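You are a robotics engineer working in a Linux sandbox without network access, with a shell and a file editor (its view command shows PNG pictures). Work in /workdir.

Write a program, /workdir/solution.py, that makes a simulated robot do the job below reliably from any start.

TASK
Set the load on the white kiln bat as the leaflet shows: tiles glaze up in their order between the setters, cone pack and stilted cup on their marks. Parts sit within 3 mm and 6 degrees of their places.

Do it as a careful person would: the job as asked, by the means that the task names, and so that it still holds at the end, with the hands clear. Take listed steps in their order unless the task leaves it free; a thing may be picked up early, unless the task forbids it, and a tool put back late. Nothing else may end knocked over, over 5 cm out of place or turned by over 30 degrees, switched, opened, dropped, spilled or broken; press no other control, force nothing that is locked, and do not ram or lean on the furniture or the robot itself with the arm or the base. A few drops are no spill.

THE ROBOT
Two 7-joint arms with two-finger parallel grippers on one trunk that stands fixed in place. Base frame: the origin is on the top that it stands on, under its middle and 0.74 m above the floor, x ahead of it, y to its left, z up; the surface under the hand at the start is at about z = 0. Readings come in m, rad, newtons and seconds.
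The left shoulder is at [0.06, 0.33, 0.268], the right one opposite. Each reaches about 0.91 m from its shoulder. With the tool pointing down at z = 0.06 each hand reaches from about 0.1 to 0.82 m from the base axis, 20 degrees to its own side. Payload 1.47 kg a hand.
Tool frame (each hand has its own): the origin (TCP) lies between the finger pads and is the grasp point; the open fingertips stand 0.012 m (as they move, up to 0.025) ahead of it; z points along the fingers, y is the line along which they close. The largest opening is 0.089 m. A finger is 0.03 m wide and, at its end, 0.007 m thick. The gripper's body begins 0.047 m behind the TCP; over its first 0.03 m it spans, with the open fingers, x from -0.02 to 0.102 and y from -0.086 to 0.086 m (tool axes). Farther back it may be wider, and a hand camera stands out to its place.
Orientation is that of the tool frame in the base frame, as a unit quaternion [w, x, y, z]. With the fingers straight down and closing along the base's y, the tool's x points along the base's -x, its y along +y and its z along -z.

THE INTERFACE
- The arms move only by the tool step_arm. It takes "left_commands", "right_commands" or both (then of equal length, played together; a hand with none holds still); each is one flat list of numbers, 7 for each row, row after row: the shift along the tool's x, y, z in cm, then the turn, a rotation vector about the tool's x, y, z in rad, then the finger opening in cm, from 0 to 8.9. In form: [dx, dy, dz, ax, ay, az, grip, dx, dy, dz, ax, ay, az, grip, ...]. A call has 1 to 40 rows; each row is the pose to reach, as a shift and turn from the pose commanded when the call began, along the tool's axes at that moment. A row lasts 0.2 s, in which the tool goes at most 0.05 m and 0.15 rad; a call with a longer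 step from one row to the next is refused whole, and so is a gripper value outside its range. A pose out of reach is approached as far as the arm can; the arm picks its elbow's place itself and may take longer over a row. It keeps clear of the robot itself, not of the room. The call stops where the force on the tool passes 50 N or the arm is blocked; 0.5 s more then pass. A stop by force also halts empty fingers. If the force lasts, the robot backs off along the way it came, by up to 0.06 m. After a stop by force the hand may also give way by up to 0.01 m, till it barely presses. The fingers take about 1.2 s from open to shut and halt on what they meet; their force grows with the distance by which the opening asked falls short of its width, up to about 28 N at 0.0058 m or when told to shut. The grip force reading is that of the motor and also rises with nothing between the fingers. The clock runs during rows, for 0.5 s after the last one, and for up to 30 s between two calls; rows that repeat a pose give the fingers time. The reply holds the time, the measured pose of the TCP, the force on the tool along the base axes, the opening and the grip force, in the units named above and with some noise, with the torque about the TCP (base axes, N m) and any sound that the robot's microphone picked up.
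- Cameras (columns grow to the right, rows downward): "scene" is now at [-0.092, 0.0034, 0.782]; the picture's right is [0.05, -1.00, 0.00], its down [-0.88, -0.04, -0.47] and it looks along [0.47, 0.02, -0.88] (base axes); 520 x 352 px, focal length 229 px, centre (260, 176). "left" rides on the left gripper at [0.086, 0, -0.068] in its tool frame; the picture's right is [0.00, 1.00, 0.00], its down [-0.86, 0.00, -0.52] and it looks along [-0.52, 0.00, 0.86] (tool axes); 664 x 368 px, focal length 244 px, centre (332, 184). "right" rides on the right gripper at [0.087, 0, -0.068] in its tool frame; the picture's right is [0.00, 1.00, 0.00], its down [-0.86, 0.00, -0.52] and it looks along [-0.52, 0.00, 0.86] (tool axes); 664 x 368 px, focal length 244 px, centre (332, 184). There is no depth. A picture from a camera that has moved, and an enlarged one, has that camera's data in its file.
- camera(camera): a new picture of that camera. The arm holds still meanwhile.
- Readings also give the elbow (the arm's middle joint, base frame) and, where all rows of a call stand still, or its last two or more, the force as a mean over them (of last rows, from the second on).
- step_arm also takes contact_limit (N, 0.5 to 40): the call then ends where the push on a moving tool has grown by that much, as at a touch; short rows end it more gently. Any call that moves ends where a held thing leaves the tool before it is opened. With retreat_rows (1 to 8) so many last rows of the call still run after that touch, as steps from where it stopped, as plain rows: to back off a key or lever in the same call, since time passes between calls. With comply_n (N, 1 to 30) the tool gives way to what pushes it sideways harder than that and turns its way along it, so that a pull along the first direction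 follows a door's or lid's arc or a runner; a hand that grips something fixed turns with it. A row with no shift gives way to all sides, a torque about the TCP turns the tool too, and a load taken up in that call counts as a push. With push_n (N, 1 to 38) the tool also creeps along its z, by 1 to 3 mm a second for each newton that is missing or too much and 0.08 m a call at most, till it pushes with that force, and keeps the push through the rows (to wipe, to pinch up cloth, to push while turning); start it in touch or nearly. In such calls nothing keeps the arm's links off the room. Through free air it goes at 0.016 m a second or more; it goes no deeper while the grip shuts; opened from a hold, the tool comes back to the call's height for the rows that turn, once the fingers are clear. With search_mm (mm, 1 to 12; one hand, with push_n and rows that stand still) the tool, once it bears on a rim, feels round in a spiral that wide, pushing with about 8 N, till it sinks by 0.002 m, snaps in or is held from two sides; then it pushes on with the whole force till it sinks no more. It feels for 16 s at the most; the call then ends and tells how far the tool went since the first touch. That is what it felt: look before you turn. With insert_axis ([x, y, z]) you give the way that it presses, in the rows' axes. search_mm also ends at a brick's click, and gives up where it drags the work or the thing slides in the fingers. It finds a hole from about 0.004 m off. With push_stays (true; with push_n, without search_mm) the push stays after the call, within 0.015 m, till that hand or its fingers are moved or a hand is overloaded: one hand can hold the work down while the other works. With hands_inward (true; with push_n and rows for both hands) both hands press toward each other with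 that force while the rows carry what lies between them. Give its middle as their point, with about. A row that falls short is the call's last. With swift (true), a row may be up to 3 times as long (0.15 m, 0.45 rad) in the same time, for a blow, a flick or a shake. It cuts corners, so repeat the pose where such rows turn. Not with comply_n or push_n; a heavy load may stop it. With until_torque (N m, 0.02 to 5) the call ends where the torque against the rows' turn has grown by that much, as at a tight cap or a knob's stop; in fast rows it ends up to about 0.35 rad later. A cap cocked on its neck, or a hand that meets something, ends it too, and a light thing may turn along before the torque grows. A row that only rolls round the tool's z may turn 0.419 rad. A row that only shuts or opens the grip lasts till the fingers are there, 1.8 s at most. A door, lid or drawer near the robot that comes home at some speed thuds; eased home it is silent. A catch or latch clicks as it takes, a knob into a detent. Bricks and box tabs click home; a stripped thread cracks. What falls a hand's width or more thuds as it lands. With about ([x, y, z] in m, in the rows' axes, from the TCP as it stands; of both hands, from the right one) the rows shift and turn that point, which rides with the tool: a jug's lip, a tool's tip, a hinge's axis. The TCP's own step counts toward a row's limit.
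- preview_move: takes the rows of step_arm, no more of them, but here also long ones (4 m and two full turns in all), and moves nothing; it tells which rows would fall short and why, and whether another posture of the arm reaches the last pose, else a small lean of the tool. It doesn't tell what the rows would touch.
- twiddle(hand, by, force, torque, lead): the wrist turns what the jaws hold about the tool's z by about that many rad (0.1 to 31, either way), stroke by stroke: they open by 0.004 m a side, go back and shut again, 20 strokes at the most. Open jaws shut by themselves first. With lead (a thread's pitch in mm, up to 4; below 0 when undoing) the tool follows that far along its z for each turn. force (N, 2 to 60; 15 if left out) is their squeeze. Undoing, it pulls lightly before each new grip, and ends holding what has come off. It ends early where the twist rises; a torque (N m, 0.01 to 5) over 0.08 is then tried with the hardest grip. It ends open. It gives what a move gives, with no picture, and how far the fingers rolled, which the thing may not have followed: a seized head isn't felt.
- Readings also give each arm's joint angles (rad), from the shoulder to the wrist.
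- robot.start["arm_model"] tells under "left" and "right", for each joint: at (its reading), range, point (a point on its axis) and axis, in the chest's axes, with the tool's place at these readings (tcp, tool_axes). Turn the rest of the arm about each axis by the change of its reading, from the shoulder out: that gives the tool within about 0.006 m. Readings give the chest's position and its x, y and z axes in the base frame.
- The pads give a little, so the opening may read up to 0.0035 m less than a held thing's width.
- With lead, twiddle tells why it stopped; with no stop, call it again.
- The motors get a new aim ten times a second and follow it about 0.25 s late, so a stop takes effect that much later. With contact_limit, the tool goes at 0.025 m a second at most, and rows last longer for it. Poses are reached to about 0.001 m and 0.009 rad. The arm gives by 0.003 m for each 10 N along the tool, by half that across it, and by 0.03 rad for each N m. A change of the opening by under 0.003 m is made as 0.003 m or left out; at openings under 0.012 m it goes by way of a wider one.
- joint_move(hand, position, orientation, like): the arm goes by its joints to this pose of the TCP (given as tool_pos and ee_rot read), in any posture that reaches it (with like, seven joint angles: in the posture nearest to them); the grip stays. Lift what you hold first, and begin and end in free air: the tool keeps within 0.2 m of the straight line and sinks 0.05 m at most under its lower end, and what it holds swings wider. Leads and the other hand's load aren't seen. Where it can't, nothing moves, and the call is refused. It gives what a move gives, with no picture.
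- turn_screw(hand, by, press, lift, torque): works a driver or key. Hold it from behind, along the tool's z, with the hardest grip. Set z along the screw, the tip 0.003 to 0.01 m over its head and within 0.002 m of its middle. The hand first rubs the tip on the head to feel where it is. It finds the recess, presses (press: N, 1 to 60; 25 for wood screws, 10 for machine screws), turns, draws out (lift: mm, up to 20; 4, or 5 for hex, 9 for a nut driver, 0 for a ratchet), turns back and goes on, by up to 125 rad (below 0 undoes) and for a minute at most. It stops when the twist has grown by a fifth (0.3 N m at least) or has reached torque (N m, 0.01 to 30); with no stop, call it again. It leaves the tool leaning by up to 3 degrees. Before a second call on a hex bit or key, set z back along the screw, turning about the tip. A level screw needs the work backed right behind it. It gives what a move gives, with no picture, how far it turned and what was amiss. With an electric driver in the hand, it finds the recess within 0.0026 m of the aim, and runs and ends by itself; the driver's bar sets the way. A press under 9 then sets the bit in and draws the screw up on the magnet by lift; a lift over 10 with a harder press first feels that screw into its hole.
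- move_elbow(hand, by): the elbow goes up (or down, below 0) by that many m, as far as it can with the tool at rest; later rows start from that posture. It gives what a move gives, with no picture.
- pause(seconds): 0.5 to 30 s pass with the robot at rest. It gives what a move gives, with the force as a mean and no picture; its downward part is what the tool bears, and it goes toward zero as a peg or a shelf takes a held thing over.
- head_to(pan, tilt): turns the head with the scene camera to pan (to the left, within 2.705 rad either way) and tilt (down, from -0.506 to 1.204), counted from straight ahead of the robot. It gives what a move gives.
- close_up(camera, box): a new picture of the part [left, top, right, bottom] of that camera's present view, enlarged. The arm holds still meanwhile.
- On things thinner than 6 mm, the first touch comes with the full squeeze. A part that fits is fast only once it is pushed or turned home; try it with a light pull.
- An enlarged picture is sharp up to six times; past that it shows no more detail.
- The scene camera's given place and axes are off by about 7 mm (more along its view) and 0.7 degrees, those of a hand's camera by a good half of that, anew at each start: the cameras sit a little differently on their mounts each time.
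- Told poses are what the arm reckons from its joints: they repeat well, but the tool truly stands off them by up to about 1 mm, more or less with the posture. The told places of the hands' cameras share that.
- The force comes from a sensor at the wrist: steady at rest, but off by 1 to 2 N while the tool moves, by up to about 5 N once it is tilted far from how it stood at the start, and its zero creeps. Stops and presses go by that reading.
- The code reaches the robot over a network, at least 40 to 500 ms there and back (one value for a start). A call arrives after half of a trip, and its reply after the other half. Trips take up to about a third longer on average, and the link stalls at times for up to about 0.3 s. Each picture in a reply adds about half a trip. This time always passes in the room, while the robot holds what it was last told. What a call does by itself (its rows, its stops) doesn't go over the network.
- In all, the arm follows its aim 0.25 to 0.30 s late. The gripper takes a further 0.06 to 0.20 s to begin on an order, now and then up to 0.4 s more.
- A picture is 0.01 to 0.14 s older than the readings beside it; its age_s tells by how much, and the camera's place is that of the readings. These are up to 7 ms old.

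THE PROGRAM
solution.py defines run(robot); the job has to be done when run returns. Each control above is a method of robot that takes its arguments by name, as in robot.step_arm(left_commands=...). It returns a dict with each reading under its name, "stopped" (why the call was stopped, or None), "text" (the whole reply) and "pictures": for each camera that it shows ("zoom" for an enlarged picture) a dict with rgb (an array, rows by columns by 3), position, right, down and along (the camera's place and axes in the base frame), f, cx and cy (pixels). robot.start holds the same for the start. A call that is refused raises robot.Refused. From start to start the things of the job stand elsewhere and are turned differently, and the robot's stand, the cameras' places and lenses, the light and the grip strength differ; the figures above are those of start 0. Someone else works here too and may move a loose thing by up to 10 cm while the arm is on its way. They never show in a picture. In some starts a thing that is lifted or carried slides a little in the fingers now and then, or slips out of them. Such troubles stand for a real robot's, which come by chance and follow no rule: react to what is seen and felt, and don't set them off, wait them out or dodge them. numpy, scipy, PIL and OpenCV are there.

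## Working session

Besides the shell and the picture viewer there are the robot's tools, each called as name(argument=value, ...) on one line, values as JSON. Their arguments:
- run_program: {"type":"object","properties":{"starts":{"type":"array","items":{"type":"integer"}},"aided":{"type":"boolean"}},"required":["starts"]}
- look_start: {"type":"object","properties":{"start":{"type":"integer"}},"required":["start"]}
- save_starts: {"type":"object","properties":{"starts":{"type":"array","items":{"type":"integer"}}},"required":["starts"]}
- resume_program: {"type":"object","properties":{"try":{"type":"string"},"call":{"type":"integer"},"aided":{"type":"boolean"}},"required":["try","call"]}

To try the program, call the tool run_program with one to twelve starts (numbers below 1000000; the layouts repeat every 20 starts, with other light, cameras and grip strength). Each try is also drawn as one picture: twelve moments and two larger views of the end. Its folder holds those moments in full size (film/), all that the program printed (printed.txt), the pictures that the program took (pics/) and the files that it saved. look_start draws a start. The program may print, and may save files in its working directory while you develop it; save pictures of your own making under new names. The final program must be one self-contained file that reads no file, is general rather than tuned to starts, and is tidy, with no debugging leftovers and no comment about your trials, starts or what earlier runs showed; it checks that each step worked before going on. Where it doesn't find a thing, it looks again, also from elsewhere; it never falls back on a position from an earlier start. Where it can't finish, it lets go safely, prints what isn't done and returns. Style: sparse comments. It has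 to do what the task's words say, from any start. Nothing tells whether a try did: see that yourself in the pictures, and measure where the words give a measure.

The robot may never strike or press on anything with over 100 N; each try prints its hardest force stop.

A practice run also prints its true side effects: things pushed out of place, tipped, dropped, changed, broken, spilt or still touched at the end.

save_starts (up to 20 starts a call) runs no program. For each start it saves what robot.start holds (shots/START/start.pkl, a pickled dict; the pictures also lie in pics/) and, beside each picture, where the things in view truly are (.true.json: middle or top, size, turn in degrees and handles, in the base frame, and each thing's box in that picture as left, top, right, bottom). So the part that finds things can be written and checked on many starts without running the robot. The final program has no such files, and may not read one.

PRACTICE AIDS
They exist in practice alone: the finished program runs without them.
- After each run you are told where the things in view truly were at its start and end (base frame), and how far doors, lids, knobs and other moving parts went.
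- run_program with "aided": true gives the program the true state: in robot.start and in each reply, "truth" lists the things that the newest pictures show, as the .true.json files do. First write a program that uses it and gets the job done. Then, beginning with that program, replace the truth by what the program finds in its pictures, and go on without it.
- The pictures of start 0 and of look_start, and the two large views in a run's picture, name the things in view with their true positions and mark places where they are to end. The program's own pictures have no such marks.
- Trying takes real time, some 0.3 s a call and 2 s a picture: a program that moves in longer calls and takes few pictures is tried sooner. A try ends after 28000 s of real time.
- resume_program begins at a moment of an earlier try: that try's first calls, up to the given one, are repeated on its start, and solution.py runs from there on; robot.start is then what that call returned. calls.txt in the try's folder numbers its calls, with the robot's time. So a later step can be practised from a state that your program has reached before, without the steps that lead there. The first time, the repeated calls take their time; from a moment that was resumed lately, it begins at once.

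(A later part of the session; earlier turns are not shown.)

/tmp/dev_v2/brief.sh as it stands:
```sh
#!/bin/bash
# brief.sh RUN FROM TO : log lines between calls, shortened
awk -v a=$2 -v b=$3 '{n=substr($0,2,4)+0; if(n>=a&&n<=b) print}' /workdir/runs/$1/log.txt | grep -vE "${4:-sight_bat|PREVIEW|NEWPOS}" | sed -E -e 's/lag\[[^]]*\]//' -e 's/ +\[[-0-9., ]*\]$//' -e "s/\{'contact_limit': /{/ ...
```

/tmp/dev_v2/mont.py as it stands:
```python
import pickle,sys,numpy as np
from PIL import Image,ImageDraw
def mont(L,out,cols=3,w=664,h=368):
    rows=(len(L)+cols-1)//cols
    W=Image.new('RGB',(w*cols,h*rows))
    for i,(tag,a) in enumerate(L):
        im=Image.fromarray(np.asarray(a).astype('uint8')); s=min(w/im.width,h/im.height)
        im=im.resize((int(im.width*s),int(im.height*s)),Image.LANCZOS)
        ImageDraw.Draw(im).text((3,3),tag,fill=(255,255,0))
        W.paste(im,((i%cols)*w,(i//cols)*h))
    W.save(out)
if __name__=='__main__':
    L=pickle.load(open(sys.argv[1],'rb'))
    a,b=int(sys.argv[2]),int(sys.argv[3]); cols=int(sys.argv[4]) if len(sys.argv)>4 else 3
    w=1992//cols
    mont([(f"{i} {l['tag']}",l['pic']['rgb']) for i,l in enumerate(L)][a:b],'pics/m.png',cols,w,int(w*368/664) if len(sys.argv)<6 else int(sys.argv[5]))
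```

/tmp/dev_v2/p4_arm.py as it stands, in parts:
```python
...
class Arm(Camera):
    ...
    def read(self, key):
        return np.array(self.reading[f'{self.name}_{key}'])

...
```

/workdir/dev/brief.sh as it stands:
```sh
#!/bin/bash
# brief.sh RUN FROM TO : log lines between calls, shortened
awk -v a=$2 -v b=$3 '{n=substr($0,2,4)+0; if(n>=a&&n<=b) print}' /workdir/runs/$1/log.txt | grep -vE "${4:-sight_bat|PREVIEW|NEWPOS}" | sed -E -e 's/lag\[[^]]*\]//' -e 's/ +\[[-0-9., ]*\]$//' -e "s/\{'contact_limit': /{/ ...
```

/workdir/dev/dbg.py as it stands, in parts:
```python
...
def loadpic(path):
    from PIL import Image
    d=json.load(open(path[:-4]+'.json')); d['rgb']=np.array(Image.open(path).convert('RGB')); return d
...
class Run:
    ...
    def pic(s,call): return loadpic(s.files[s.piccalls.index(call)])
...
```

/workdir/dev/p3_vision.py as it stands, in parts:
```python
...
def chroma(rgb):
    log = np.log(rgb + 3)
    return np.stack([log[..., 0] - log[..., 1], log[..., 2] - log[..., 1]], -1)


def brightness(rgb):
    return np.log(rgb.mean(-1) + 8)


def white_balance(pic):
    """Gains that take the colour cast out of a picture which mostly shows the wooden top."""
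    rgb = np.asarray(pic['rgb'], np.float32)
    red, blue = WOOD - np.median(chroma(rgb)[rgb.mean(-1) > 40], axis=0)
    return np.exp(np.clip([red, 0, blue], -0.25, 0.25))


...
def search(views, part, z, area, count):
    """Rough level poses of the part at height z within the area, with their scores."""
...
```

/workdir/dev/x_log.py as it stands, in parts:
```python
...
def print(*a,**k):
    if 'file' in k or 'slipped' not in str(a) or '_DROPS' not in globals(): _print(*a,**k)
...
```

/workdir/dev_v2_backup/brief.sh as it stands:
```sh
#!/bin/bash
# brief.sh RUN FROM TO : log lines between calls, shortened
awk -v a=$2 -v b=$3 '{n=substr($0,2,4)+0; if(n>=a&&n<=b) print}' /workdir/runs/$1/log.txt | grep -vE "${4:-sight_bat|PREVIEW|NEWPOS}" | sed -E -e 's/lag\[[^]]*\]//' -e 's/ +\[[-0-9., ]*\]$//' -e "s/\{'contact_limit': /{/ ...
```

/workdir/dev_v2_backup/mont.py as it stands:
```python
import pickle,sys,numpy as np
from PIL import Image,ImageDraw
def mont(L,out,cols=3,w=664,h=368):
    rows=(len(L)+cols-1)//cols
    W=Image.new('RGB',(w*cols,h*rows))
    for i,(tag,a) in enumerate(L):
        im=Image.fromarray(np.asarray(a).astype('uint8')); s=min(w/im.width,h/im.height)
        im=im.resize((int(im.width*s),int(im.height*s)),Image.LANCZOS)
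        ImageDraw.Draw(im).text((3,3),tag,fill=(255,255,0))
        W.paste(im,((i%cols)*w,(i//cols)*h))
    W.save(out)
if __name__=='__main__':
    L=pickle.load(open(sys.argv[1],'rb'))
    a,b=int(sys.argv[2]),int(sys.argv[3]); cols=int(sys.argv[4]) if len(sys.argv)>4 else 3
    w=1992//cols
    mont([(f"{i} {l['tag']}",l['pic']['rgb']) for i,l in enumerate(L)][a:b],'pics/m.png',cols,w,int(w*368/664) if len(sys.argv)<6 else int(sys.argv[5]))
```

```bash
cd /workdir; dev/brief.sh 021_start3 560 680 "sight_bat|PREVIEW" 170 | head -120
```

```text
560 l 8r->(313.2,-79.9,55.2 y-158.9 t5.1)  gap28.7  {3} STOP row 4 (left hand): the force on the tool changed by as much as was asked; the c
560 ! lower Mishap('the stilt slipped out of the fingers')
560 ! put_back Mishap('the stilt slipped out of the fingers')
560 ! recover Mishap('the stilt slipped out of the fingers')
560 > recover
561 NEWPOS three point stilt [324, -91, 35] -108.0 tilt 0
561 l 2r->(313.5,-80.3,64.1 y-158.8 t5.3)  gap42.7    
562 l 8r->(313.3,-79.7,123.2 y-158.7 t5.1)  gap42.7    
562 > find_again stilt (316.3,-87.6,30.9 y22.9 t0.3)
562 > retrace stilt (316.3,-87.6,30.9 y22.9 t0.3)
563 l 9r->(306.5,-89.8,216.0 y-167.3)  gap88.9    
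565 l 21r->(321.5,-96.1,216.0 y-58.5)  gap88.9 
567 l 21r->(322.7,-79.9,216.0 y50.4)  gap88.9 
568 TRI 3 views (321.5,-89.7,28.0 y11.0 t1.0) 0.97
568 < retrace True stilt(321.5,-89.7,28.0 y10.8) TRUE[324, -91, 36] y-108.0 t0 cpu1.9
568 > review
568 > set_aside stilt(321.5,-89.7,28.0 y10.8) [19 items]
568 > approach stilt(321.5,-89.7,28.0 y10.8) [19 items]
570 l 31r->(326.7,-91.5,113.6 y-109.2)  gap56.7 
572 < measure  stilt(321.6,-89.4,28.0 y11.6)q0.98,0.97 TRUE[324, -91, 36] y-108.0 t0 
572 < approach plan(left c0.1 G(0.0,5.5,25.6 y0.0) o57,57 (326.8,-91.1,53.6 y-108.4)->(435.4,309.8,37.6 y-96.4))  
573 l 17r->(326.8,-91.1,53.6 y-108.4)  gap56.7  {5}
574 l 2r->(326.6,-91.5,53.7 y-108.6 t0.3)  gap40.9    
576 l 6r->(326.5,-91.5,73.6 y-108.6 t0.3)  gap40.9    
576 < pick  q0.78,0.78 grip[-0.6, 0.9, -0.0, -0.1, 0.3, 0.1] bias[-0.0, 0.0, 0.0, 0.0, 0.1, -0.0] 
577 l 40r->(434.4,309.5,72.6 y-96.6 t0.3)  gap40.9 
578 < regauge  q0.92,0.93 free[0.5, -0.2, 0.2, 0.0, -0.0, 0.0] used[0.0, -0.3, -0.2, 0.0, 0.0, -0.0](430.4,310.5,47.8 y-96.8 t0.1) TRUE[434, 309, 56] y-97.0 t0 
579 l 8r->(434.7,309.4,49.8 y-96.5 t0.3)  gap40.9  {4}  
580 l 12r->(434.7,309.4,31.8 y-96.5 t0.3)  gap40.9  {3} STOP row 9 (left hand): the force on the tool changed by as much as was asked; the c
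580 < lower -0.0003  
581 l 2r->(434.3,309.6,37.5 y-96.3 t0.3)  gap56.7    
582 l 9r->(434.3,309.6,97.5 y-96.3 t0.3)  gap56.7    
583 < measure  stilt(429.4,309.9,12.0 y-96.2)q0.97,0.97 TRUE[433, 309, 20] y-96.0 t0 
583 < set_aside True  cpu1.1
584 l 19r->(293.7,-4.4,240.0 y-145.3)  gap88.9 
586 < measure  pink tile(302.5,76.3,136.0 y-90.8)q0.88,0.99,0.99 TRUE[302, 77, 142] y-91.0 t0 
587 < measure  cone pack(337.7,-47.4,28.0 y-90.3)q0.88,0.88,0.88 TRUE[337, -47, 57] y-90.0 t0 
587 < inspect  SEAT pink tile(-55.1,-0.5,108.0 y0.1) err 0.6mm 0.1deg SEAT cone pack(68.0,36.6,0.0 y0.6) err 0.6mm 0.6deg 
587 > attempt stilt step
587 > approach stilt(429.4,309.9,12.0 y-96.2) [(277.1,-46.5,28.0 y-90.9)]
589 l 19r->(434.9,309.3,97.6 y-96.2)  gap56.7 
591 < measure  stilt(429.5,310.2,12.0 y-96.2)q0.96,0.96 TRUE[433, 309, 20] y-96.0 t0 
591 < approach plan(left c4.2 G(0.0,5.5,25.6 y0.0) o57,57 (435.0,309.6,37.6 y-96.2)->(274.3,-51.2,53.6 y149.1))  
592 l 17r->(435.0,309.6,37.6 y-96.2)  gap56.7  {5}
593 l 2r->(434.7,309.8,37.5 y-95.9 t0.3)  gap40.9    
595 l 6r->(434.9,308.9,57.7 y-95.9 t0.3)  gap40.9    
595 < pick  q0.82,0.82 grip[0.3, 0.9, -0.1, 0.3, -0.2, -0.6] bias[0.0, 0.0, 0.0, 0.0, -0.0, 0.0] 
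596 l 35r->(274.9,-50.7,88.7 y149.7 t0.3)  gap40.9 
597 < regauge  q0.80,0.82 free[0.0, -0.8, 0.4, 0.0, 0.0, -0.1] used[-0.0, -0.8, 0.3, 0.0, 0.0, -0.1](277.8,-45.4,63.8 y148.8 t0.2) TRUE[275, -49, 71] y149.0 t0 
598 < sight_place (277.1,-46.5,28.0 y-91.0) q0.97 
599 l 8r->(274.4,-51.4,65.3 y149.7 t0.3)  gap40.9  {4}  
600 l 13r->(274.4,-51.4,47.3 y149.7 t0.3)  gap40.9  {3} STOP row 10 (left hand): the force on the tool changed by as much as was asked; the
600 < lower 0.0004  
601 l 2r->(273.7,-51.9,53.7 y149.5 t0.5)  gap56.7    
602 l 8r->(274.8,-50.9,113.8 y149.5 t0.5)  gap56.7    
604 < measure  stilt(277.6,-46.3,28.0 y148.7)q0.99,0.99,0.99 TRUE[274, -50, 36] y149.0 t0 
604 < inspect  SEAT stilt(67.6,-23.8,0.0 y-120.3) err 0.4mm 0.3deg 
604 > attempt cup step
604 > approach cup(425.8,-272.8,12.0 y0.0) [(277.4,-46.7,43.0 y-91.0)]
605 l 34r->(350.7,574.8,320.0 y-51.6)  gap56.7 
607 r 23r->(425.8,-272.8,123.5 y-60.0)  gap66.8 
609 < measure  cup(423.6,-270.7,12.0 y-0.0)q0.99,0.98 TRUE[424, -271, 36] y-91.0 t0 
609 < approach plan(right c0.0 G(0.0,0.0,48.5 y0.0) o67,67 (423.6,-270.7,60.5 y-60.0)->(277.4,-46.7,91.5 y-61.0))  
610 r 18r->(423.6,-270.7,60.5 y-60.0)  gap66.8  {5}
611 r 2r->(423.6,-270.7,59.8 y-60.0)  gap52.2    
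613 r 6r->(423.6,-270.7,80.0 y-60.0)  gap52.2    
613 < pick  q0.51,0.75 grip[-0.0, -0.8, 0.5, 0.0, 0.0, 0.0] bias[-0.2, -0.1, -0.8, 0.0, -0.9, 0.0] 
614 r 3r->(422.7,-266.2,80.0 y-60.0)  gap52.2    
614 DROP cup (422.4,-267.0,32.2 y-60.0)
615 r 2r->(423.1,-266.6,80.2 y-60.0)  gap54.9    
616 r 2r->(423.1,-266.6,80.1 y-60.0)  gap51.4    
617 LANDED cup  TRUE[423, -266, 36] y-94.0 t0 gap 51
618 NEWPOS witness cone pack [337, -42, 57] -90.0 tilt 0
618 r 23r->(278.1,-46.3,126.0 y-61.0)  gap51.4 
619 < regauge  q0.95,0.96 free[0.1, 0.3, -20.1, -0.0, -0.9, 0.0] used[-0.0, 0.3, -19.6, -0.0, 0.0, -0.0](277.2,-46.4,58.4 y-61.0 t0.1) TRUE[278, -46, 82] y-95.0 t0 
620 < sight_place (276.2,-46.8,43.0 y-90.7) q1.00 
621 r 5r->(276.7,-46.7,145.6 y-60.7)  gap51.4    
622 < regauge  q0.97,0.98 free[0.2, -0.1, -0.5, 0.0, -0.9, -0.0] used[-0.0, -0.0, 0.0, 0.0, 0.0, 0.0](276.1,-46.9,77.8 y-61.0 t0.1) TRUE[276, -47, 101] y-95.0 t0 
623 < sight_place (276.2,-47.0,43.0 y-90.7) q0.92 
624 r 8r->(276.7,-46.9,122.6 y-60.7)  gap51.4  {4}  
625 r 13r->(276.7,-46.9,104.6 y-60.7)  gap51.4  {3} STOP row 10 (right hand): the force on the tool changed by as much as was asked; the
625 < lower 0.0006  
626 r 2r->(277.4,-46.1,111.2 y-60.5 t0.1)  gap67.2    
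627 r 9r->(277.4,-46.1,174.1 y-60.5 t0.1)  gap67.2    
629 < measure  cup(277.1,-46.6,43.0 y-60.7)q0.99,0.98 TRUE[277, -46, 67] y-95.0 t0 
629 < inspect  SEAT cup(67.5,-23.2,15.0 y30.0) err 0.9mm 0.0deg 
629 > review
630 r 9r->(308.9,-5.5,240.0 y-37.7)  gap88.9    
632 < measure  pink tile(302.3,75.6,136.0 y-90.5)q0.99,0.98,0.98 TRUE[302, 77, 142] y-91.0 t0 
633 < measure  cone pack(337.3,-42.5,28.0 y-89.8)q0.65,0.63,0.63,0.88,0.98,0.46,0.48,0.19,0.17,0.99,0.98,0.98 TRUE[337, -42, 57] y-90.0 t0 
634 < measure  cup(277.2,-47.0,43.0 y-60.6)q0.99,0.99 TRUE[277, -46, 67] y-95.0 t0 
634 < inspect  SEAT pink tile(-55.0,0.4,108.0 y0.2) err 0.4mm 0.2deg MISS cone pack(62.7,36.7,0.0 y0.9) err 5.4mm 0.9deg SEAT cup(67.9,-23.4,15.0 y30.0) err 0.6mm 0.0deg 
634 > attempt cone pack step
634 > approach cone pack(337.3,-42.5,28.0 y-89.8) [(336.6,-47.8,28.0 y-90.6)]
634 > make_way cone pack(337.3,-42.5,28.0 y-89.8) (336.6,-47.8,28.0 y-90.6)
634 > set_aside cone pack(337.3,-42.5,28.0 y-89.8)
634 < set_aside False  
634 > drag cone pack(337.3,-42.5,28.0 y-89.8)
635 r 28r->(350.7,-574.8,320.0 y51.6)  gap88.9 
636 l 34r->(338.2,-42.5,140.3 y0.0)  gap0.0 
637 l 2r->(337.3,-42.3,139.8 y0.0)  gap0.0    
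638 l 17r->(338.2,-42.5,100.3 y0.0)  gap0.0  {2.5} STOP row 14 (left hand): the force on the tool changed by as much as was asked; the
639 NEWPOS witness cone pack [341, -69, 57] -90.0 tilt 0
639 l 11r->(342.4,-72.1,110.3 y0.0)  gap0.0  {'push_n': 3}  
640 l 8r->(342.4,-72.1,160.1 y-0.1 t0.1)  gap0.0    
640 ! drag Mishap('no hand can take the cone pack as it lies')
640 ! make_way Mishap('no hand can take the cone pack as it lies')
640 ! attempt Mishap('no hand can take the cone pack as it lies')
640 > recover
641 l 2r->(342.5,-71.5,159.4 y0.0)  gap14.0    
642 l 8r->(342.5,-71.5,219.3 y0.0)  gap14.0    
642 > find_again cone pack (337.3,-42.5,28.0 y-89.8)
642 > retrace cone pack (337.3,-42.5,28.0 y-89.8)
644 l 29r->(327.8,-45.6,216.0 y-162.2)  gap88.9 
646 l 21r->(343.3,-50.6,216.0 y-53.3)  gap88.9 
648 l 21r->(343.0,-34.3,216.0 y55.5)  gap88.9 
649 TRI 3 views (342.0,-68.8,28.3 y-90.4 t0.5) 0.94
649 < retrace True cone pack(341.8,-68.8,28.0 y-90.4) TRUE[341, -69, 57] y-90.0 t0 cpu3.9
649 > review
651 l 37r->(292.9,-5.1,240.0 y-145.5)  gap88.9 
```

```bash
cd /workdir; python3 - <<'E'
import pickle
R=pickle.load(open('runs/021_start3/rec.pkl','rb'))
for r in R:
    if r[0]=='truth' and 580<r[1]<636:
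        for t in r[2]:
            if 'cone' in t['name'] and 'centre' in t: print(r[1],t['name'],t['centre'],t.get('yaw'),t.get('tilt'))
E
cat runs/021_start3/printed.txt | tail -20 | cut -c1-200
```

```text
581 witness cone pack [0.337, -0.047, 0.057] -90.0 0
582 witness cone pack [0.337, -0.047, 0.057] -90.0 0
583 witness cone pack [0.337, -0.047, 0.057] -90.0 0
584 witness cone pack [0.337, -0.047, 0.057] -90.0 0
585 witness cone pack [0.337, -0.047, 0.057] -90.0 0
586 witness cone pack [0.337, -0.047, 0.057] -90.0 0
587 witness cone pack [0.337, -0.047, 0.057] -90.0 0
588 witness cone pack [0.337, -0.047, 0.057] -90.0 0
589 witness cone pack [0.337, -0.047, 0.057] -90.0 0
590 witness cone pack [0.337, -0.047, 0.057] -90.0 0
591 witness cone pack [0.337, -0.047, 0.057] -90.0 0
592 witness cone pack [0.337, -0.047, 0.057] -90.0 0
593 witness cone pack [0.337, -0.047, 0.057] -90.0 0
594 witness cone pack [0.337, -0.047, 0.057] -90.0 0
595 witness cone pack [0.337, -0.047, 0.057] -90.0 0
596 witness cone pack [0.337, -0.047, 0.057] -90.0 0
597 witness cone pack [0.337, -0.047, 0.057] -90.0 0
598 witness cone pack [0.337, -0.047, 0.057] -90.0 0
599 witness cone pack [0.337, -0.047, 0.057] -90.0 0
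600 witness cone pack [0.337, -0.047, 0.057] -90.0 0
601 witness cone pack [0.337, -0.047, 0.057] -90.0 0
602 witness cone pack [0.337, -0.047, 0.057] -90.0 0
603 witness cone pack [0.337, -0.047, 0.057] -90.0 0
604 witness cone pack [0.337, -0.047, 0.057] -90.0 0
605 witness cone pack [0.337, -0.047, 0.057] -90.0 0
606 witness cone pack [0.337, -0.047, 0.057] -90.0 0
607 witness cone pack [0.337, -0.047, 0.057] -90.0 0
608 witness cone pack [0.337, -0.047, 0.057] -90.0 0
609 witness cone pack [0.337, -0.047, 0.057] -90.0 0
610 witness cone pack [0.337, -0.047, 0.057] -90.0 0
611 witness cone pack [0.337, -0.047, 0.057] -90.0 0
612 witness cone pack [0.337, -0.047, 0.057] -90.0 0
613 witness cone pack [0.337, -0.047, 0.057] -90.0 0
614 witness cone pack [0.337, -0.047, 0.057] -90.0 0
615 witness cone pack [0.337, -0.047, 0.057] -90.0 0
616 witness cone pack [0.337, -0.047, 0.057] -90.0 0
617 witness cone pack [0.337, -0.047, 0.057] -90.0 0
618 witness cone pack [0.337, -0.042, 0.057] -90.0 0
619 witness cone pack [0.337, -0.042, 0.057] -90.0 0
620 witness cone pack [0.337, -0.042, 0.057] -90.0 0
621 witness cone pack [0.337, -0.042, 0.057] -90.0 0
622 witness cone pack [0.337, -0.042, 0.057] -90.0 0
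623 witness cone pack [0.337, -0.042, 0.057] -90.0 0
624 witness cone pack [0.337, -0.042, 0.057] -90.0 0
625 witness cone pack [0.337, -0.042, 0.057] -90.0 0
626 witness cone pack [0.337, -0.042, 0.057] -90.0 0
627 witness cone pack [0.337, -0.042, 0.057] -90.0 0
628 witness cone pack [0.337, -0.042, 0.057] -90.0 0
629 witness cone pack [0.337, -0.042, 0.057] -90.0 0
630 witness cone pack [0.337, -0.042, 0.057] -90.0 0
631 witness cone pack [0.337, -0.042, 0.057] -90.0 0
632 witness cone pack [0.337, -0.042, 0.057] -90.0 0
633 witness cone pack [0.337, -0.042, 0.057] -90.0 0
634 witness cone pack [0.337, -0.042, 0.057] -90.0 0
635 witness cone pack [0.337, -0.042, 0.057] -90.0 0
At the setter: the left arm stopped: stopped in row 15 (left hand): the force on the tool changed by as much as was a.
At the stilt: the stilt does not settle on its place.
The cone pack sits 5.4 mm and 0.9 degrees off.
At the last check: no hand can take the cone pack as it lies.
At the last check: no hand can take the cone pack as it lies.
At the last check: no hand can take the cone pack as it lies.
At the last check: no hand can take the cone pack as it lies.
At the last check: no hand can take the cone pack as it lies.
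At the last check: no hand can take the cone pack as it lies.
At the last check: no hand can take the cone pack as it lies.
At the last check: no hand can take the cone pack as it lies.
At the last check: no hand can take the cone pack as it lies.
At the last check: no hand can take the cone pack as it lies.
At the last check: no hand can take the cone pack as it lies.
At the last check: no hand can take the cone pack as it lies.
At the last check: no hand can take the cone pack as it lies.
At the last check: no hand can take the cone pack as it lies.
Stopped: gave up on the last check. Not done: cone pack.
calls 889 sim 1972s real 1026s
```

```bash
cd /workdir; python3 - <<'E'
import re,glob
for f in sorted(glob.glob('runs/*/log.txt')):
    n=int(f.split('/')[1][:3])
    L=open(f).read().split('\n'); part=''; dropped=False
    for ln in L:
        m=re.search(r'> (attempt|approach) ([a-z ]+)',ln)
        if m: part=m[2]; dropped=False
        if 'DROP' in ln: dropped=True
        m=re.search(r'regauge.*free\[([^]]*)\]',ln)
        if m:
            v=[float(x) for x in m[1].split(',')]
            if (max(map(abs,v[:3]))>2.5 or max(map(abs,v[3:]))>4) and not dropped: print(f.split('/')[1],ln[1:4],part,v)
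E
```

```text
007_start0  36 blue tile [-1.7, -0.3, -6.7, -0.0, 0.9, -0.1]
008_start0 116 setter [-1.9, -0.1, -4.0, -0.0, 2.8, -0.1]
008_start0 135 pink tile [-0.0, 0.2, -3.0, 0.0, 0.1, 0.1]
008_start14  84 setter [0.1, 0.2, -3.6, -0.0, -0.1, -0.0]
008_start17 184 cup [-0.8, 0.0, 0.8, -0.0, 5.3, 0.0]
010_start1 140 pink tile [-0.1, 0.2, -3.4, 0.0, 0.7, -0.0]
010_start18 179 pink tile [0.5, 0.0, -6.2, 0.0, -1.0, -0.2]
010_start4 231 stilt [-0.8, -0.1, 0.8, 0.0, 6.4, -0.2]
010_start4 259 stilt [-1.1, 0.2, 0.6, 0.0, 5.4, -0.7]
010_start9 106 green tile [-0.0, -0.0, -4.9, -0.0, -1.0, -0.0]
011_start12  89 setter [-2.2, -0.2, -3.7, -0.0, 3.9, -0.0]
011_start13 198 cup [-0.9, 0.0, 6.5, -0.0, 6.3, 0.0]
011_start8  37 blue tile [0.6, 0.1, -6.2, 0.0, -1.6, 0.1]
011_start8  92 setter [0.2, -0.0, -5.5, 0.0, 0.1, 0.2]
012_start34 193 cup [0.2, -0.5, -12.5, 0.1, -3.6, -0.0]
012_start38  86 setter [1.2, -0.3, -4.3, 0.0, -0.0, -0.1]
012_start38 114 yellow tile [0.2, 0.3, -3.7, 0.0, -0.7, -0.0]
016_start43  55 setter [-1.3, -0.1, -5.4, -0.0, 1.8, 0.1]
016_start43 150 pink tile [0.2, -0.0, -5.8, -0.0, -0.4, -0.1]
016_start45  62 setter [-1.4, -0.0, -2.9, 0.0, 2.3, -0.2]
016_start47  53 blue tile [-0.6, 0.8, -7.0, 0.0, -1.1, 0.1]
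016_start51 157 cone pack [-0.3, -0.1, -6.0, -0.0, 2.7, 0.0]
016_start51 167 cone pack [-0.4, 0.3, -3.9, -0.0, 1.0, -0.0]
016_start53 140 pink tile [0.1, 0.1, -5.6, -0.0, -0.1, 0.1]
016_start53 160 cone pack [-0.2, 0.0, -3.9, 0.0, -0.7, 0.4]
017_start9 123 yellow tile [2.2, -0.0, -6.4, 0.0, -1.3, 0.2]
017_start9 268 setter [-0.2, -0.1, -3.2, 0.0, 0.3, 0.0]
018_start1 353 pink tile [0.1, -0.2, -6.3, 0.0, 1.2, 0.3]
018_start14 210 setter [-0.8, 0.4, -4.5, -0.0, 1.7, -0.1]
018_start9 168 yellow tile [0.5, -0.1, -5.9, -0.0, -1.0, -0.0]
020_start14 405 pink tile [0.2, -0.1, -5.3, -0.0, 1.1, -0.4]
020_start14 709 cup [-0.0, 0.2, 2.8, -0.0, -0.0, -0.0]
021_start3 314 setter [-1.6, -0.5, -4.0, 0.0, 3.0, 0.1]
021_start3 513 stilt [3.0, -0.1, -7.5, 0.0, -2.9, 0.3]
```

```bash
cd /workdir; for d in runs/00[5-9]_* runs/01[0-6]_*; do grep -H -E "slipped" $d/printed.txt 2>/dev/null | cut -c1-130; done; grep -l DROP runs/*/log.txt | head -3
```

```text
runs/007_start0/printed.txt:yellow tile: it slipped out of the fingers
runs/007_start0/printed.txt:yellow tile: it slipped out of the fingers
runs/008_start18/printed.txt:blue tile: it slipped out of the fingers
runs/010_start18/printed.txt:setter: it slipped out of the fingers
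runs/011_start10/printed.txt:green tile: it slipped out of the fingers
runs/011_start3/printed.txt:green tile: it slipped out of the fingers
runs/012_start37/printed.txt:setter: it slipped out of the fingers
runs/012_start38/printed.txt:blue tile: it slipped out of the fingers
runs/012_start38/printed.txt:setter: it slipped out of the fingers
runs/016_start47/printed.txt:blue tile: it slipped out of the fingers
runs/016_start47/printed.txt:pink tile: it slipped out of the fingers
runs/017_start1/log.txt
runs/017_start14/log.txt
runs/017_start5/log.txt
```

```bash
cd /workdir; cat dev/t20.py; cat dev/dbg.py; for s in 1 17 18 9; do grep -E "DROP|LANDED|retrace|TRI" runs/021_start$s/log.txt | cut -c1-140 | awk '/LANDED.*tile.* t1[0-9][0-9] /{f=1} f&&n<5{print; n++}'; echo; done
```

```text
exec(open('/workdir/dev/dbg.py').read())
run=sys.argv[1]; calls=list(map(int,sys.argv[2:]))
R=Run(run); ims=[]
for c in calls:
    cs=[k for k in R.piccalls if k<=c]; ims.append(cv2.resize(R.pic(cs[-1])['rgb'],(664,368)))
while len(ims)%3: ims.append(ims[0]*0)
cv2.imwrite('/tmp/a.png',np.vstack([np.hstack(ims[i:i+3]) for i in range(0,len(ims),3)])[...,::-1])
import sys,pickle,json,glob,os,time
sys.path.insert(0,'/workdir/dev')
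exec(''.join(open(f).read() for f in sorted(glob.glob('/workdir/dev/p[0-9]_*.py'))))
from mont import mont
np.set_printoptions(precision=2,suppress=True,linewidth=200)
def show(T): return f"({T[0,3]*1e3:.1f},{T[1,3]*1e3:.1f},{T[2,3]*1e3:.1f}) yaw {yaw_of(T)/DEG:.1f} tilt {tilt_of(T)/DEG:.1f}"
def draw(view,part,T,blinds=(),im=None,s=2):
    if im is None: im=cv2.resize(np.clip(view.rgb,0,255).astype('uint8'),None,fx=s,fy=s,interpolation=cv2.INTER_CUBIC)
    tight=max(0.45*MM/view.pixel(T),1.0)
    f=match(view,part,T,2*tight,blinds,False)
    if not f: return im
    P,n,e,sure,main=f; uv=view.project(apply(T,P)); r=((uv-e)*n).sum(1)
    for a,rr,su in zip(uv,r,sure):
        cv2.circle(im,(int(a[0]*s*16-8),int(a[1]*s*16-8)),20,(0,255,0) if abs(rr)<tight and su>.3 else (255,0,0),-1,cv2.LINE_AA,4)
    return im
def partof(n):
    if 'bat' in n: return BAT
    if 'setter' in n: return SETTER
    if 'unfired tile' in n: return TILES[n.split()[0]]
    if 'cone' in n: return CONES
    if 'stilt' in n: return STILT
    if 'cup' in n: return CUP
def truepose(t):
    p=partof(t['name'])
    if p is None: return None,None
    z=t['foot_top_z'][0]+{BAT:0.016,SETTER:0.006}.get(p,0)
    T=flat(t['centre'][0],t['centre'][1],z,t['yaw']*DEG)
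    if p is STILT: T=T@frame((0,-0.004,0))
    return p,T
def loadpic(path):
    from PIL import Image
    d=json.load(open(path[:-4]+'.json')); d['rgb']=np.array(Image.open(path).convert('RGB')); return d
ALL={p.name:p for p in [BAT,SETTER,CONES,STILT,CUP,*TILES.values()]}
class Run:
    def __init__(s,d):
        s.d=d=f'/workdir/runs/{d}'; s.rec=pickle.load(open(d+'/rec.pkl','rb'))
        s.files=sorted(f for f in glob.glob(d+'/pics/*.png') if not os.path.basename(f).startswith('000'))
        calls=[l for l in open(d+'/calls.txt') if l.strip()]
        s.piccalls=[i+1 for i,l in enumerate([l for l in calls if l.strip()[0].isdigit()]) if 'camera' in l or 'close_up' in l]
        s.fits=[r for r in s.rec if r[0]=='fit']
    def pic(s,call): return loadpic(s.files[s.piccalls.index(call)])
    def view(s,r):
        v=View(s.pic(r[1])); v.T=r[3]; v.blinds=r[4]; return v
    def at(s,call,name=None): return [r for r in s.fits if r[1]==call and (name is None or name in r[2])]
    def truth(s,call): return [r for r in s.rec if r[0]=='truth' and r[1]<=call][-1][2]
def crop(im,view,part,T,s=2,pad=20):
    uv=view.project(apply(T,part.corners))*s; lo=np.maximum(uv.min(0).astype(int)-pad,0); hi=uv.max(0).astype(int)+pad
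    return im[lo[1]:hi[1],lo[0]:hi[0]]
[244  498.9]   LANDED green tile  TRUE[324, 130, 28] y-90.0 t159 gap 42
[246  502.9]   > retrace green tile (266.7,84.9,114.9 y-84.1 t0.0)
[252  516.9]     TRI 3 views (319.5,81.1,23.1 y79.6 t0.1) 0.1
[252  516.9]     TRI 3 views (307.0,122.9,48.9 y-35.6 t89.5) 0.09
[252  516.9]   < retrace False  cpu4.2

[230  432.8]   LANDED green tile  TRUE[357, 104, 23] y-53.0 t169 gap 42
[232  436.2]   > retrace green tile (298.4,81.2,115.3 y-90.9 t0.1)
[238  449.8]     TRI 3 views (425.8,77.0,93.6 y-15.3 t1.0) 0.05
[238  449.8]     TRI 3 views (452.6,53.5,53.3 y-71.0 t60.4) 0.09
[238  449.8]   < retrace False  cpu4.4

[384  793.2]   LANDED pink tile  TRUE[362, 197, 23] y-76.0 t169 gap 42
[386  797.4]   > retrace pink tile (304.8,175.2,150.9 y92.0 t0.1)
[392  813.5]     TRI 3 views (364.8,200.9,5.1 y13.9 t0.9) 0.18
[392  813.5]     TRI 3 views (460.6,149.2,67.1 y-68.6 t61.4) 0.17
[392  813.5]   < retrace False  cpu4.2
```

```bash
cd /workdir; python3 - <<'E'
exec(open('/workdir/dev/dbg.py').read())
ims=[]
for run,c in (('021_start1',252),('021_start17',238),('021_start18',392)):
    R=Run(run); cs=[k for k in R.piccalls if k<=c][-3:]
    ims.append(np.hstack([R.pic(k)['rgb'] for k in cs]))
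cv2.imwrite('/tmp/a.png',np.vstack(ims)[...,::-1])
E
```

```text
(no output)
```

View /tmp/a.png

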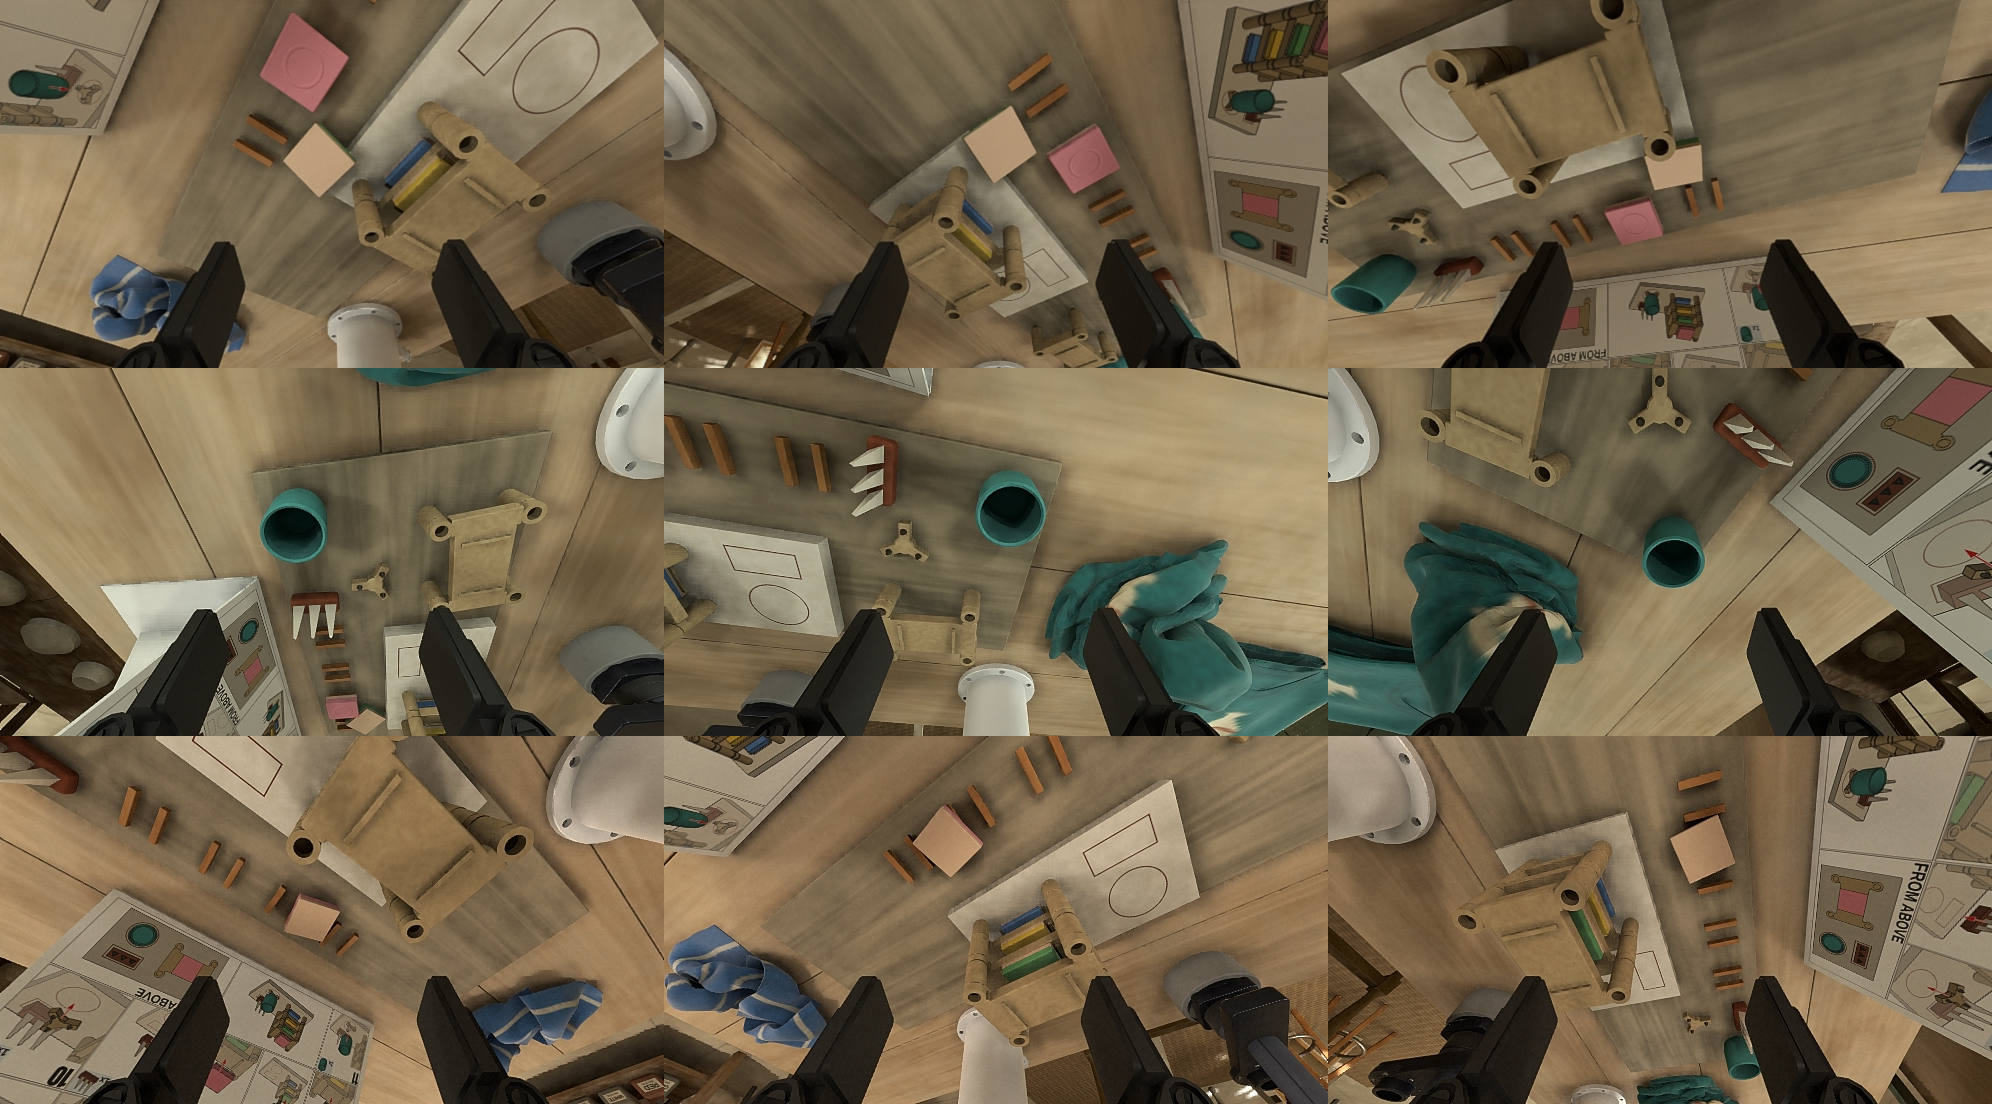

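```bash
cd /workdir; python3 - <<'E'
exec(open('/workdir/dev/dbg.py').read())
import cv2
for run,c,pts in (('021_start1',252,[(0,'back',320,160),(1,'back',1000-664,143),(2,'back',1675-1328,168),(0,'board',380,80),(0,'bat',600,40),(0,'table',170,160),(0,'setter',460,200),(0,'pink',305,60)]),
   ('021_start18',392,[(0,'back',313,917-736),(1,'back',948-664,840-736),(2,'back',1703-1328,850-736),(0,'board',250,830-736),(1,'bat',1130-664,870-736),(1,'table',740-664,920-736),(0,'setter',420,830-736)])):
    R=Run(run); cs=[k for k in R.piccalls if k<=c][-3:]
    g=white_balance(loadpic(glob.glob(R.d+'/pics/000_left.png')[0])),white_balance(loadpic(glob.glob(R.d+'/pics/000_right.png')[0]))
    print(run,[os.path.basename(R.files[R.piccalls.index(k)]) for k in cs],g)
    for i,n,x,y in pts:
        f=R.files[R.piccalls.index(cs[i])]
        rgb=R.pic(cs[i])['rgb'].astype(float)*g['right' in f]
        p=rgb[y-3:y+4,x-3:x+4].mean((0,1)); print(n,p,chroma(p),round(brightness(p),2),'p75',round(np.percentile(brightness(rgb),75),2),'p97',round(np.percentile(brightness(rgb),97),2))
E
```

```text
021_start1 ['1136_right.png', '1138_right.png', '1140_right.png'] (array([1.02, 1.  , 0.99]), array([1.03, 1.  , 1.  ]))
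back [196.22 158.59 123.24] [ 0.21 -0.25] 5.12 p75 4.92 p97 5.12
back [186.38 150.06 116.55] [ 0.21 -0.25] 5.07 p75 4.7 p97 5.01
back [186.04 150.24 116.75] [ 0.21 -0.25] 5.07 p75 4.84 p97 5.07
board [115.58  98.9   73.97] [ 0.15 -0.28] 4.65 p75 4.92 p97 5.12
bat [164.48 146.45 121.72] [ 0.11 -0.18] 5.03 p75 4.92 p97 5.12
table [154.11 126.    91.54] [ 0.2  -0.31] 4.88 p75 4.92 p97 5.12
setter [128.8  103.22  68.74] [ 0.22 -0.39] 4.68 p75 4.92 p97 5.12
pink [168.48  99.76  96.86] [ 0.51 -0.03] 4.87 p75 4.92 p97 5.12
021_start18 ['1239_left.png', '1241_left.png', '1243_left.png'] (array([1.01, 1.  , 0.99]), array([1.03, 1.  , 0.98]))
back [175.14 135.88  99.32] [ 0.25 -0.31] 4.98 p75 4.92 p97 5.15
back [175.1  134.08  97.68] [ 0.26 -0.31] 4.97 p75 4.86 p97 5.15
back [169.03 130.02  95.25] [ 0.26 -0.3 ] 4.94 p75 4.83 p97 5.07
board [127.19 106.24  78.44] [ 0.18 -0.29] 4.72 p75 4.92 p97 5.15
bat [159.29 138.78 111.82] [ 0.14 -0.21] 4.97 p75 4.86 p97 5.15
table [168.9  134.84  96.63] [ 0.22 -0.32] 4.95 p75 4.86 p97 5.15
setter [148.8  117.45  75.94] [ 0.23 -0.42] 4.8 p75 4.92 p97 5.15
```

```bash
cd /workdir; wc -l dev/t1[5-9].py; cat dev/t19.py; cat dev/sub.py; head -c 1500 runs/021_start17/calls.txt | head -5; ls runs/021_start17/pics | wc -l; grep -c -E "camera|close_up" runs/021_start17/calls.txt
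```

```text
  20 dev/t15.py
  30 dev/t16.py
  28 dev/t17.py
  15 dev/t18.py
  19 dev/t19.py
 112 total
exec(open('/workdir/dev/dbg.py').read())
ims=[]
for run,calls in (('018_start1',(418,422,446,450,504,549)),('018_start5',(369,373,487,492)),('016_start45',(219,))):
    R=Run(run+'/'[:0]) if run!='018_start1' else None
    if R is None:
        g=glob.glob; glob.glob=lambda p,**k: g(p.replace('018_start1*','018_start1'),**k); R=Run(run); glob.glob=g
    for c in calls:
        r=[r for r in R.at(c,'cone') if np.allclose(r[6],LOOSE)][0]
        v=R.view(r); name='left' if 'left' in R.files[R.piccalls.index(c-1)] else 'right'
        v=View(R.pic(c),gains=white_balance(loadpic(R.d+f'/pics/000_{name}.png'))); v.T=r[3]; v.blinds=r[4]
        T0=r[5]; a=[fit(v,CONES,G,LOOSE) for G in either_way(CONES,T0)]
        T1=best(a)[0]
        b=[fit(v,CONES,G,LOOSE) for G in either_way(CONES,T1)]
        z=min((BOARD_TOP,BAT_TOP),key=lambda z:abs(z-T1[2,3]))
        l=[fit(v,CONES,G) for G in either_way(CONES,levelled(T1,z))]
        print(run,c,show(T0),'|',*[f'{yaw_of(T)/DEG:.0f}/t{tilt_of(T)/DEG:.1f}:{q:.2f}' for T,q in a+b+l])
        if c in (418,369,487):
            ims+=[cv2.resize(crop(draw(v,CONES,T),v,CONES,T),(300,300)) for T,q in a]
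cv2.imwrite('/tmp/a.png',np.hstack(ims)[...,::-1])
def sub(path, pairs):
    path='/workdir/dev/'+path; s=open(path).read()
    for a,b in pairs:
        assert s.count(a)==1,(path,a[:70],s.count(a))
        s=s.replace(a,b)
    open(path,'w').write(s)
def between(path,a,b,new):
    path='/workdir/dev/'+path; s=open(path).read()
    assert s.count(a)==1,(a,s.count(a)); i=s.index(a); j=s.index(b,i+1)
    open(path,'w').write(s[:i]+new+s[j:])
1 5.8 s step_arm
2 11.6 s step_arm
3 11.7 s camera
4 12.5 s close_up
5 12.8 s close_up
1194
594
```

```bash
cd /workdir; cp -r dev dev_v3_backup; ls runs/021_start17/pics | grep png | sed -n '1,8p;100,104p'; grep -nE "retrace|TRI|calibrate" runs/021_start17/log.txt | cut -c1-150 | sed -n 1,40p | grep -E "calibrate|23[0-9] "; ls runs/021_start1*/pics -d
```

```text
000_left.png
000_right.png
000_scene.png
005_scene.png
006_zoom.png
007_zoom.png
010_left.png
013_zoom.png
1135_left.png
1137_left.png
113_scene.png
1140_left.png
1142_left.png
5:[  5   11.6] > calibrate left
14:[ 13   33.0] < calibrate True [-0.8, -1.5, 3.6, -0.1, -0.1, 0.1]kiln bat(249.9,14.3,28.0 y-90.9 t0.0)q0.10,0.99,0.99,0.99,0.98 
15:[ 13   33.0] > calibrate right
25:[ 22   59.8] < calibrate True [3.7, -2.0, 2.2, -0.1, 0.2, 0.2]kiln bat(250.4,14.7,28.0 y-91.0 t0.0)q1.00,0.99,0.99,0.99 
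287:[232  436.2]   > retrace green tile (298.4,81.2,115.3 y-90.9 t0.1)
291:[238  449.8]     TRI 3 views (425.8,77.0,93.6 y-15.3 t1.0) 0.05
292:[238  449.8]     TRI 3 views (452.6,53.5,53.3 y-71.0 t60.4) 0.09
293:[238  449.8]   < retrace False  cpu4.4
runs/021_start1/pics
runs/021_start17/pics
runs/021_start18/pics
```

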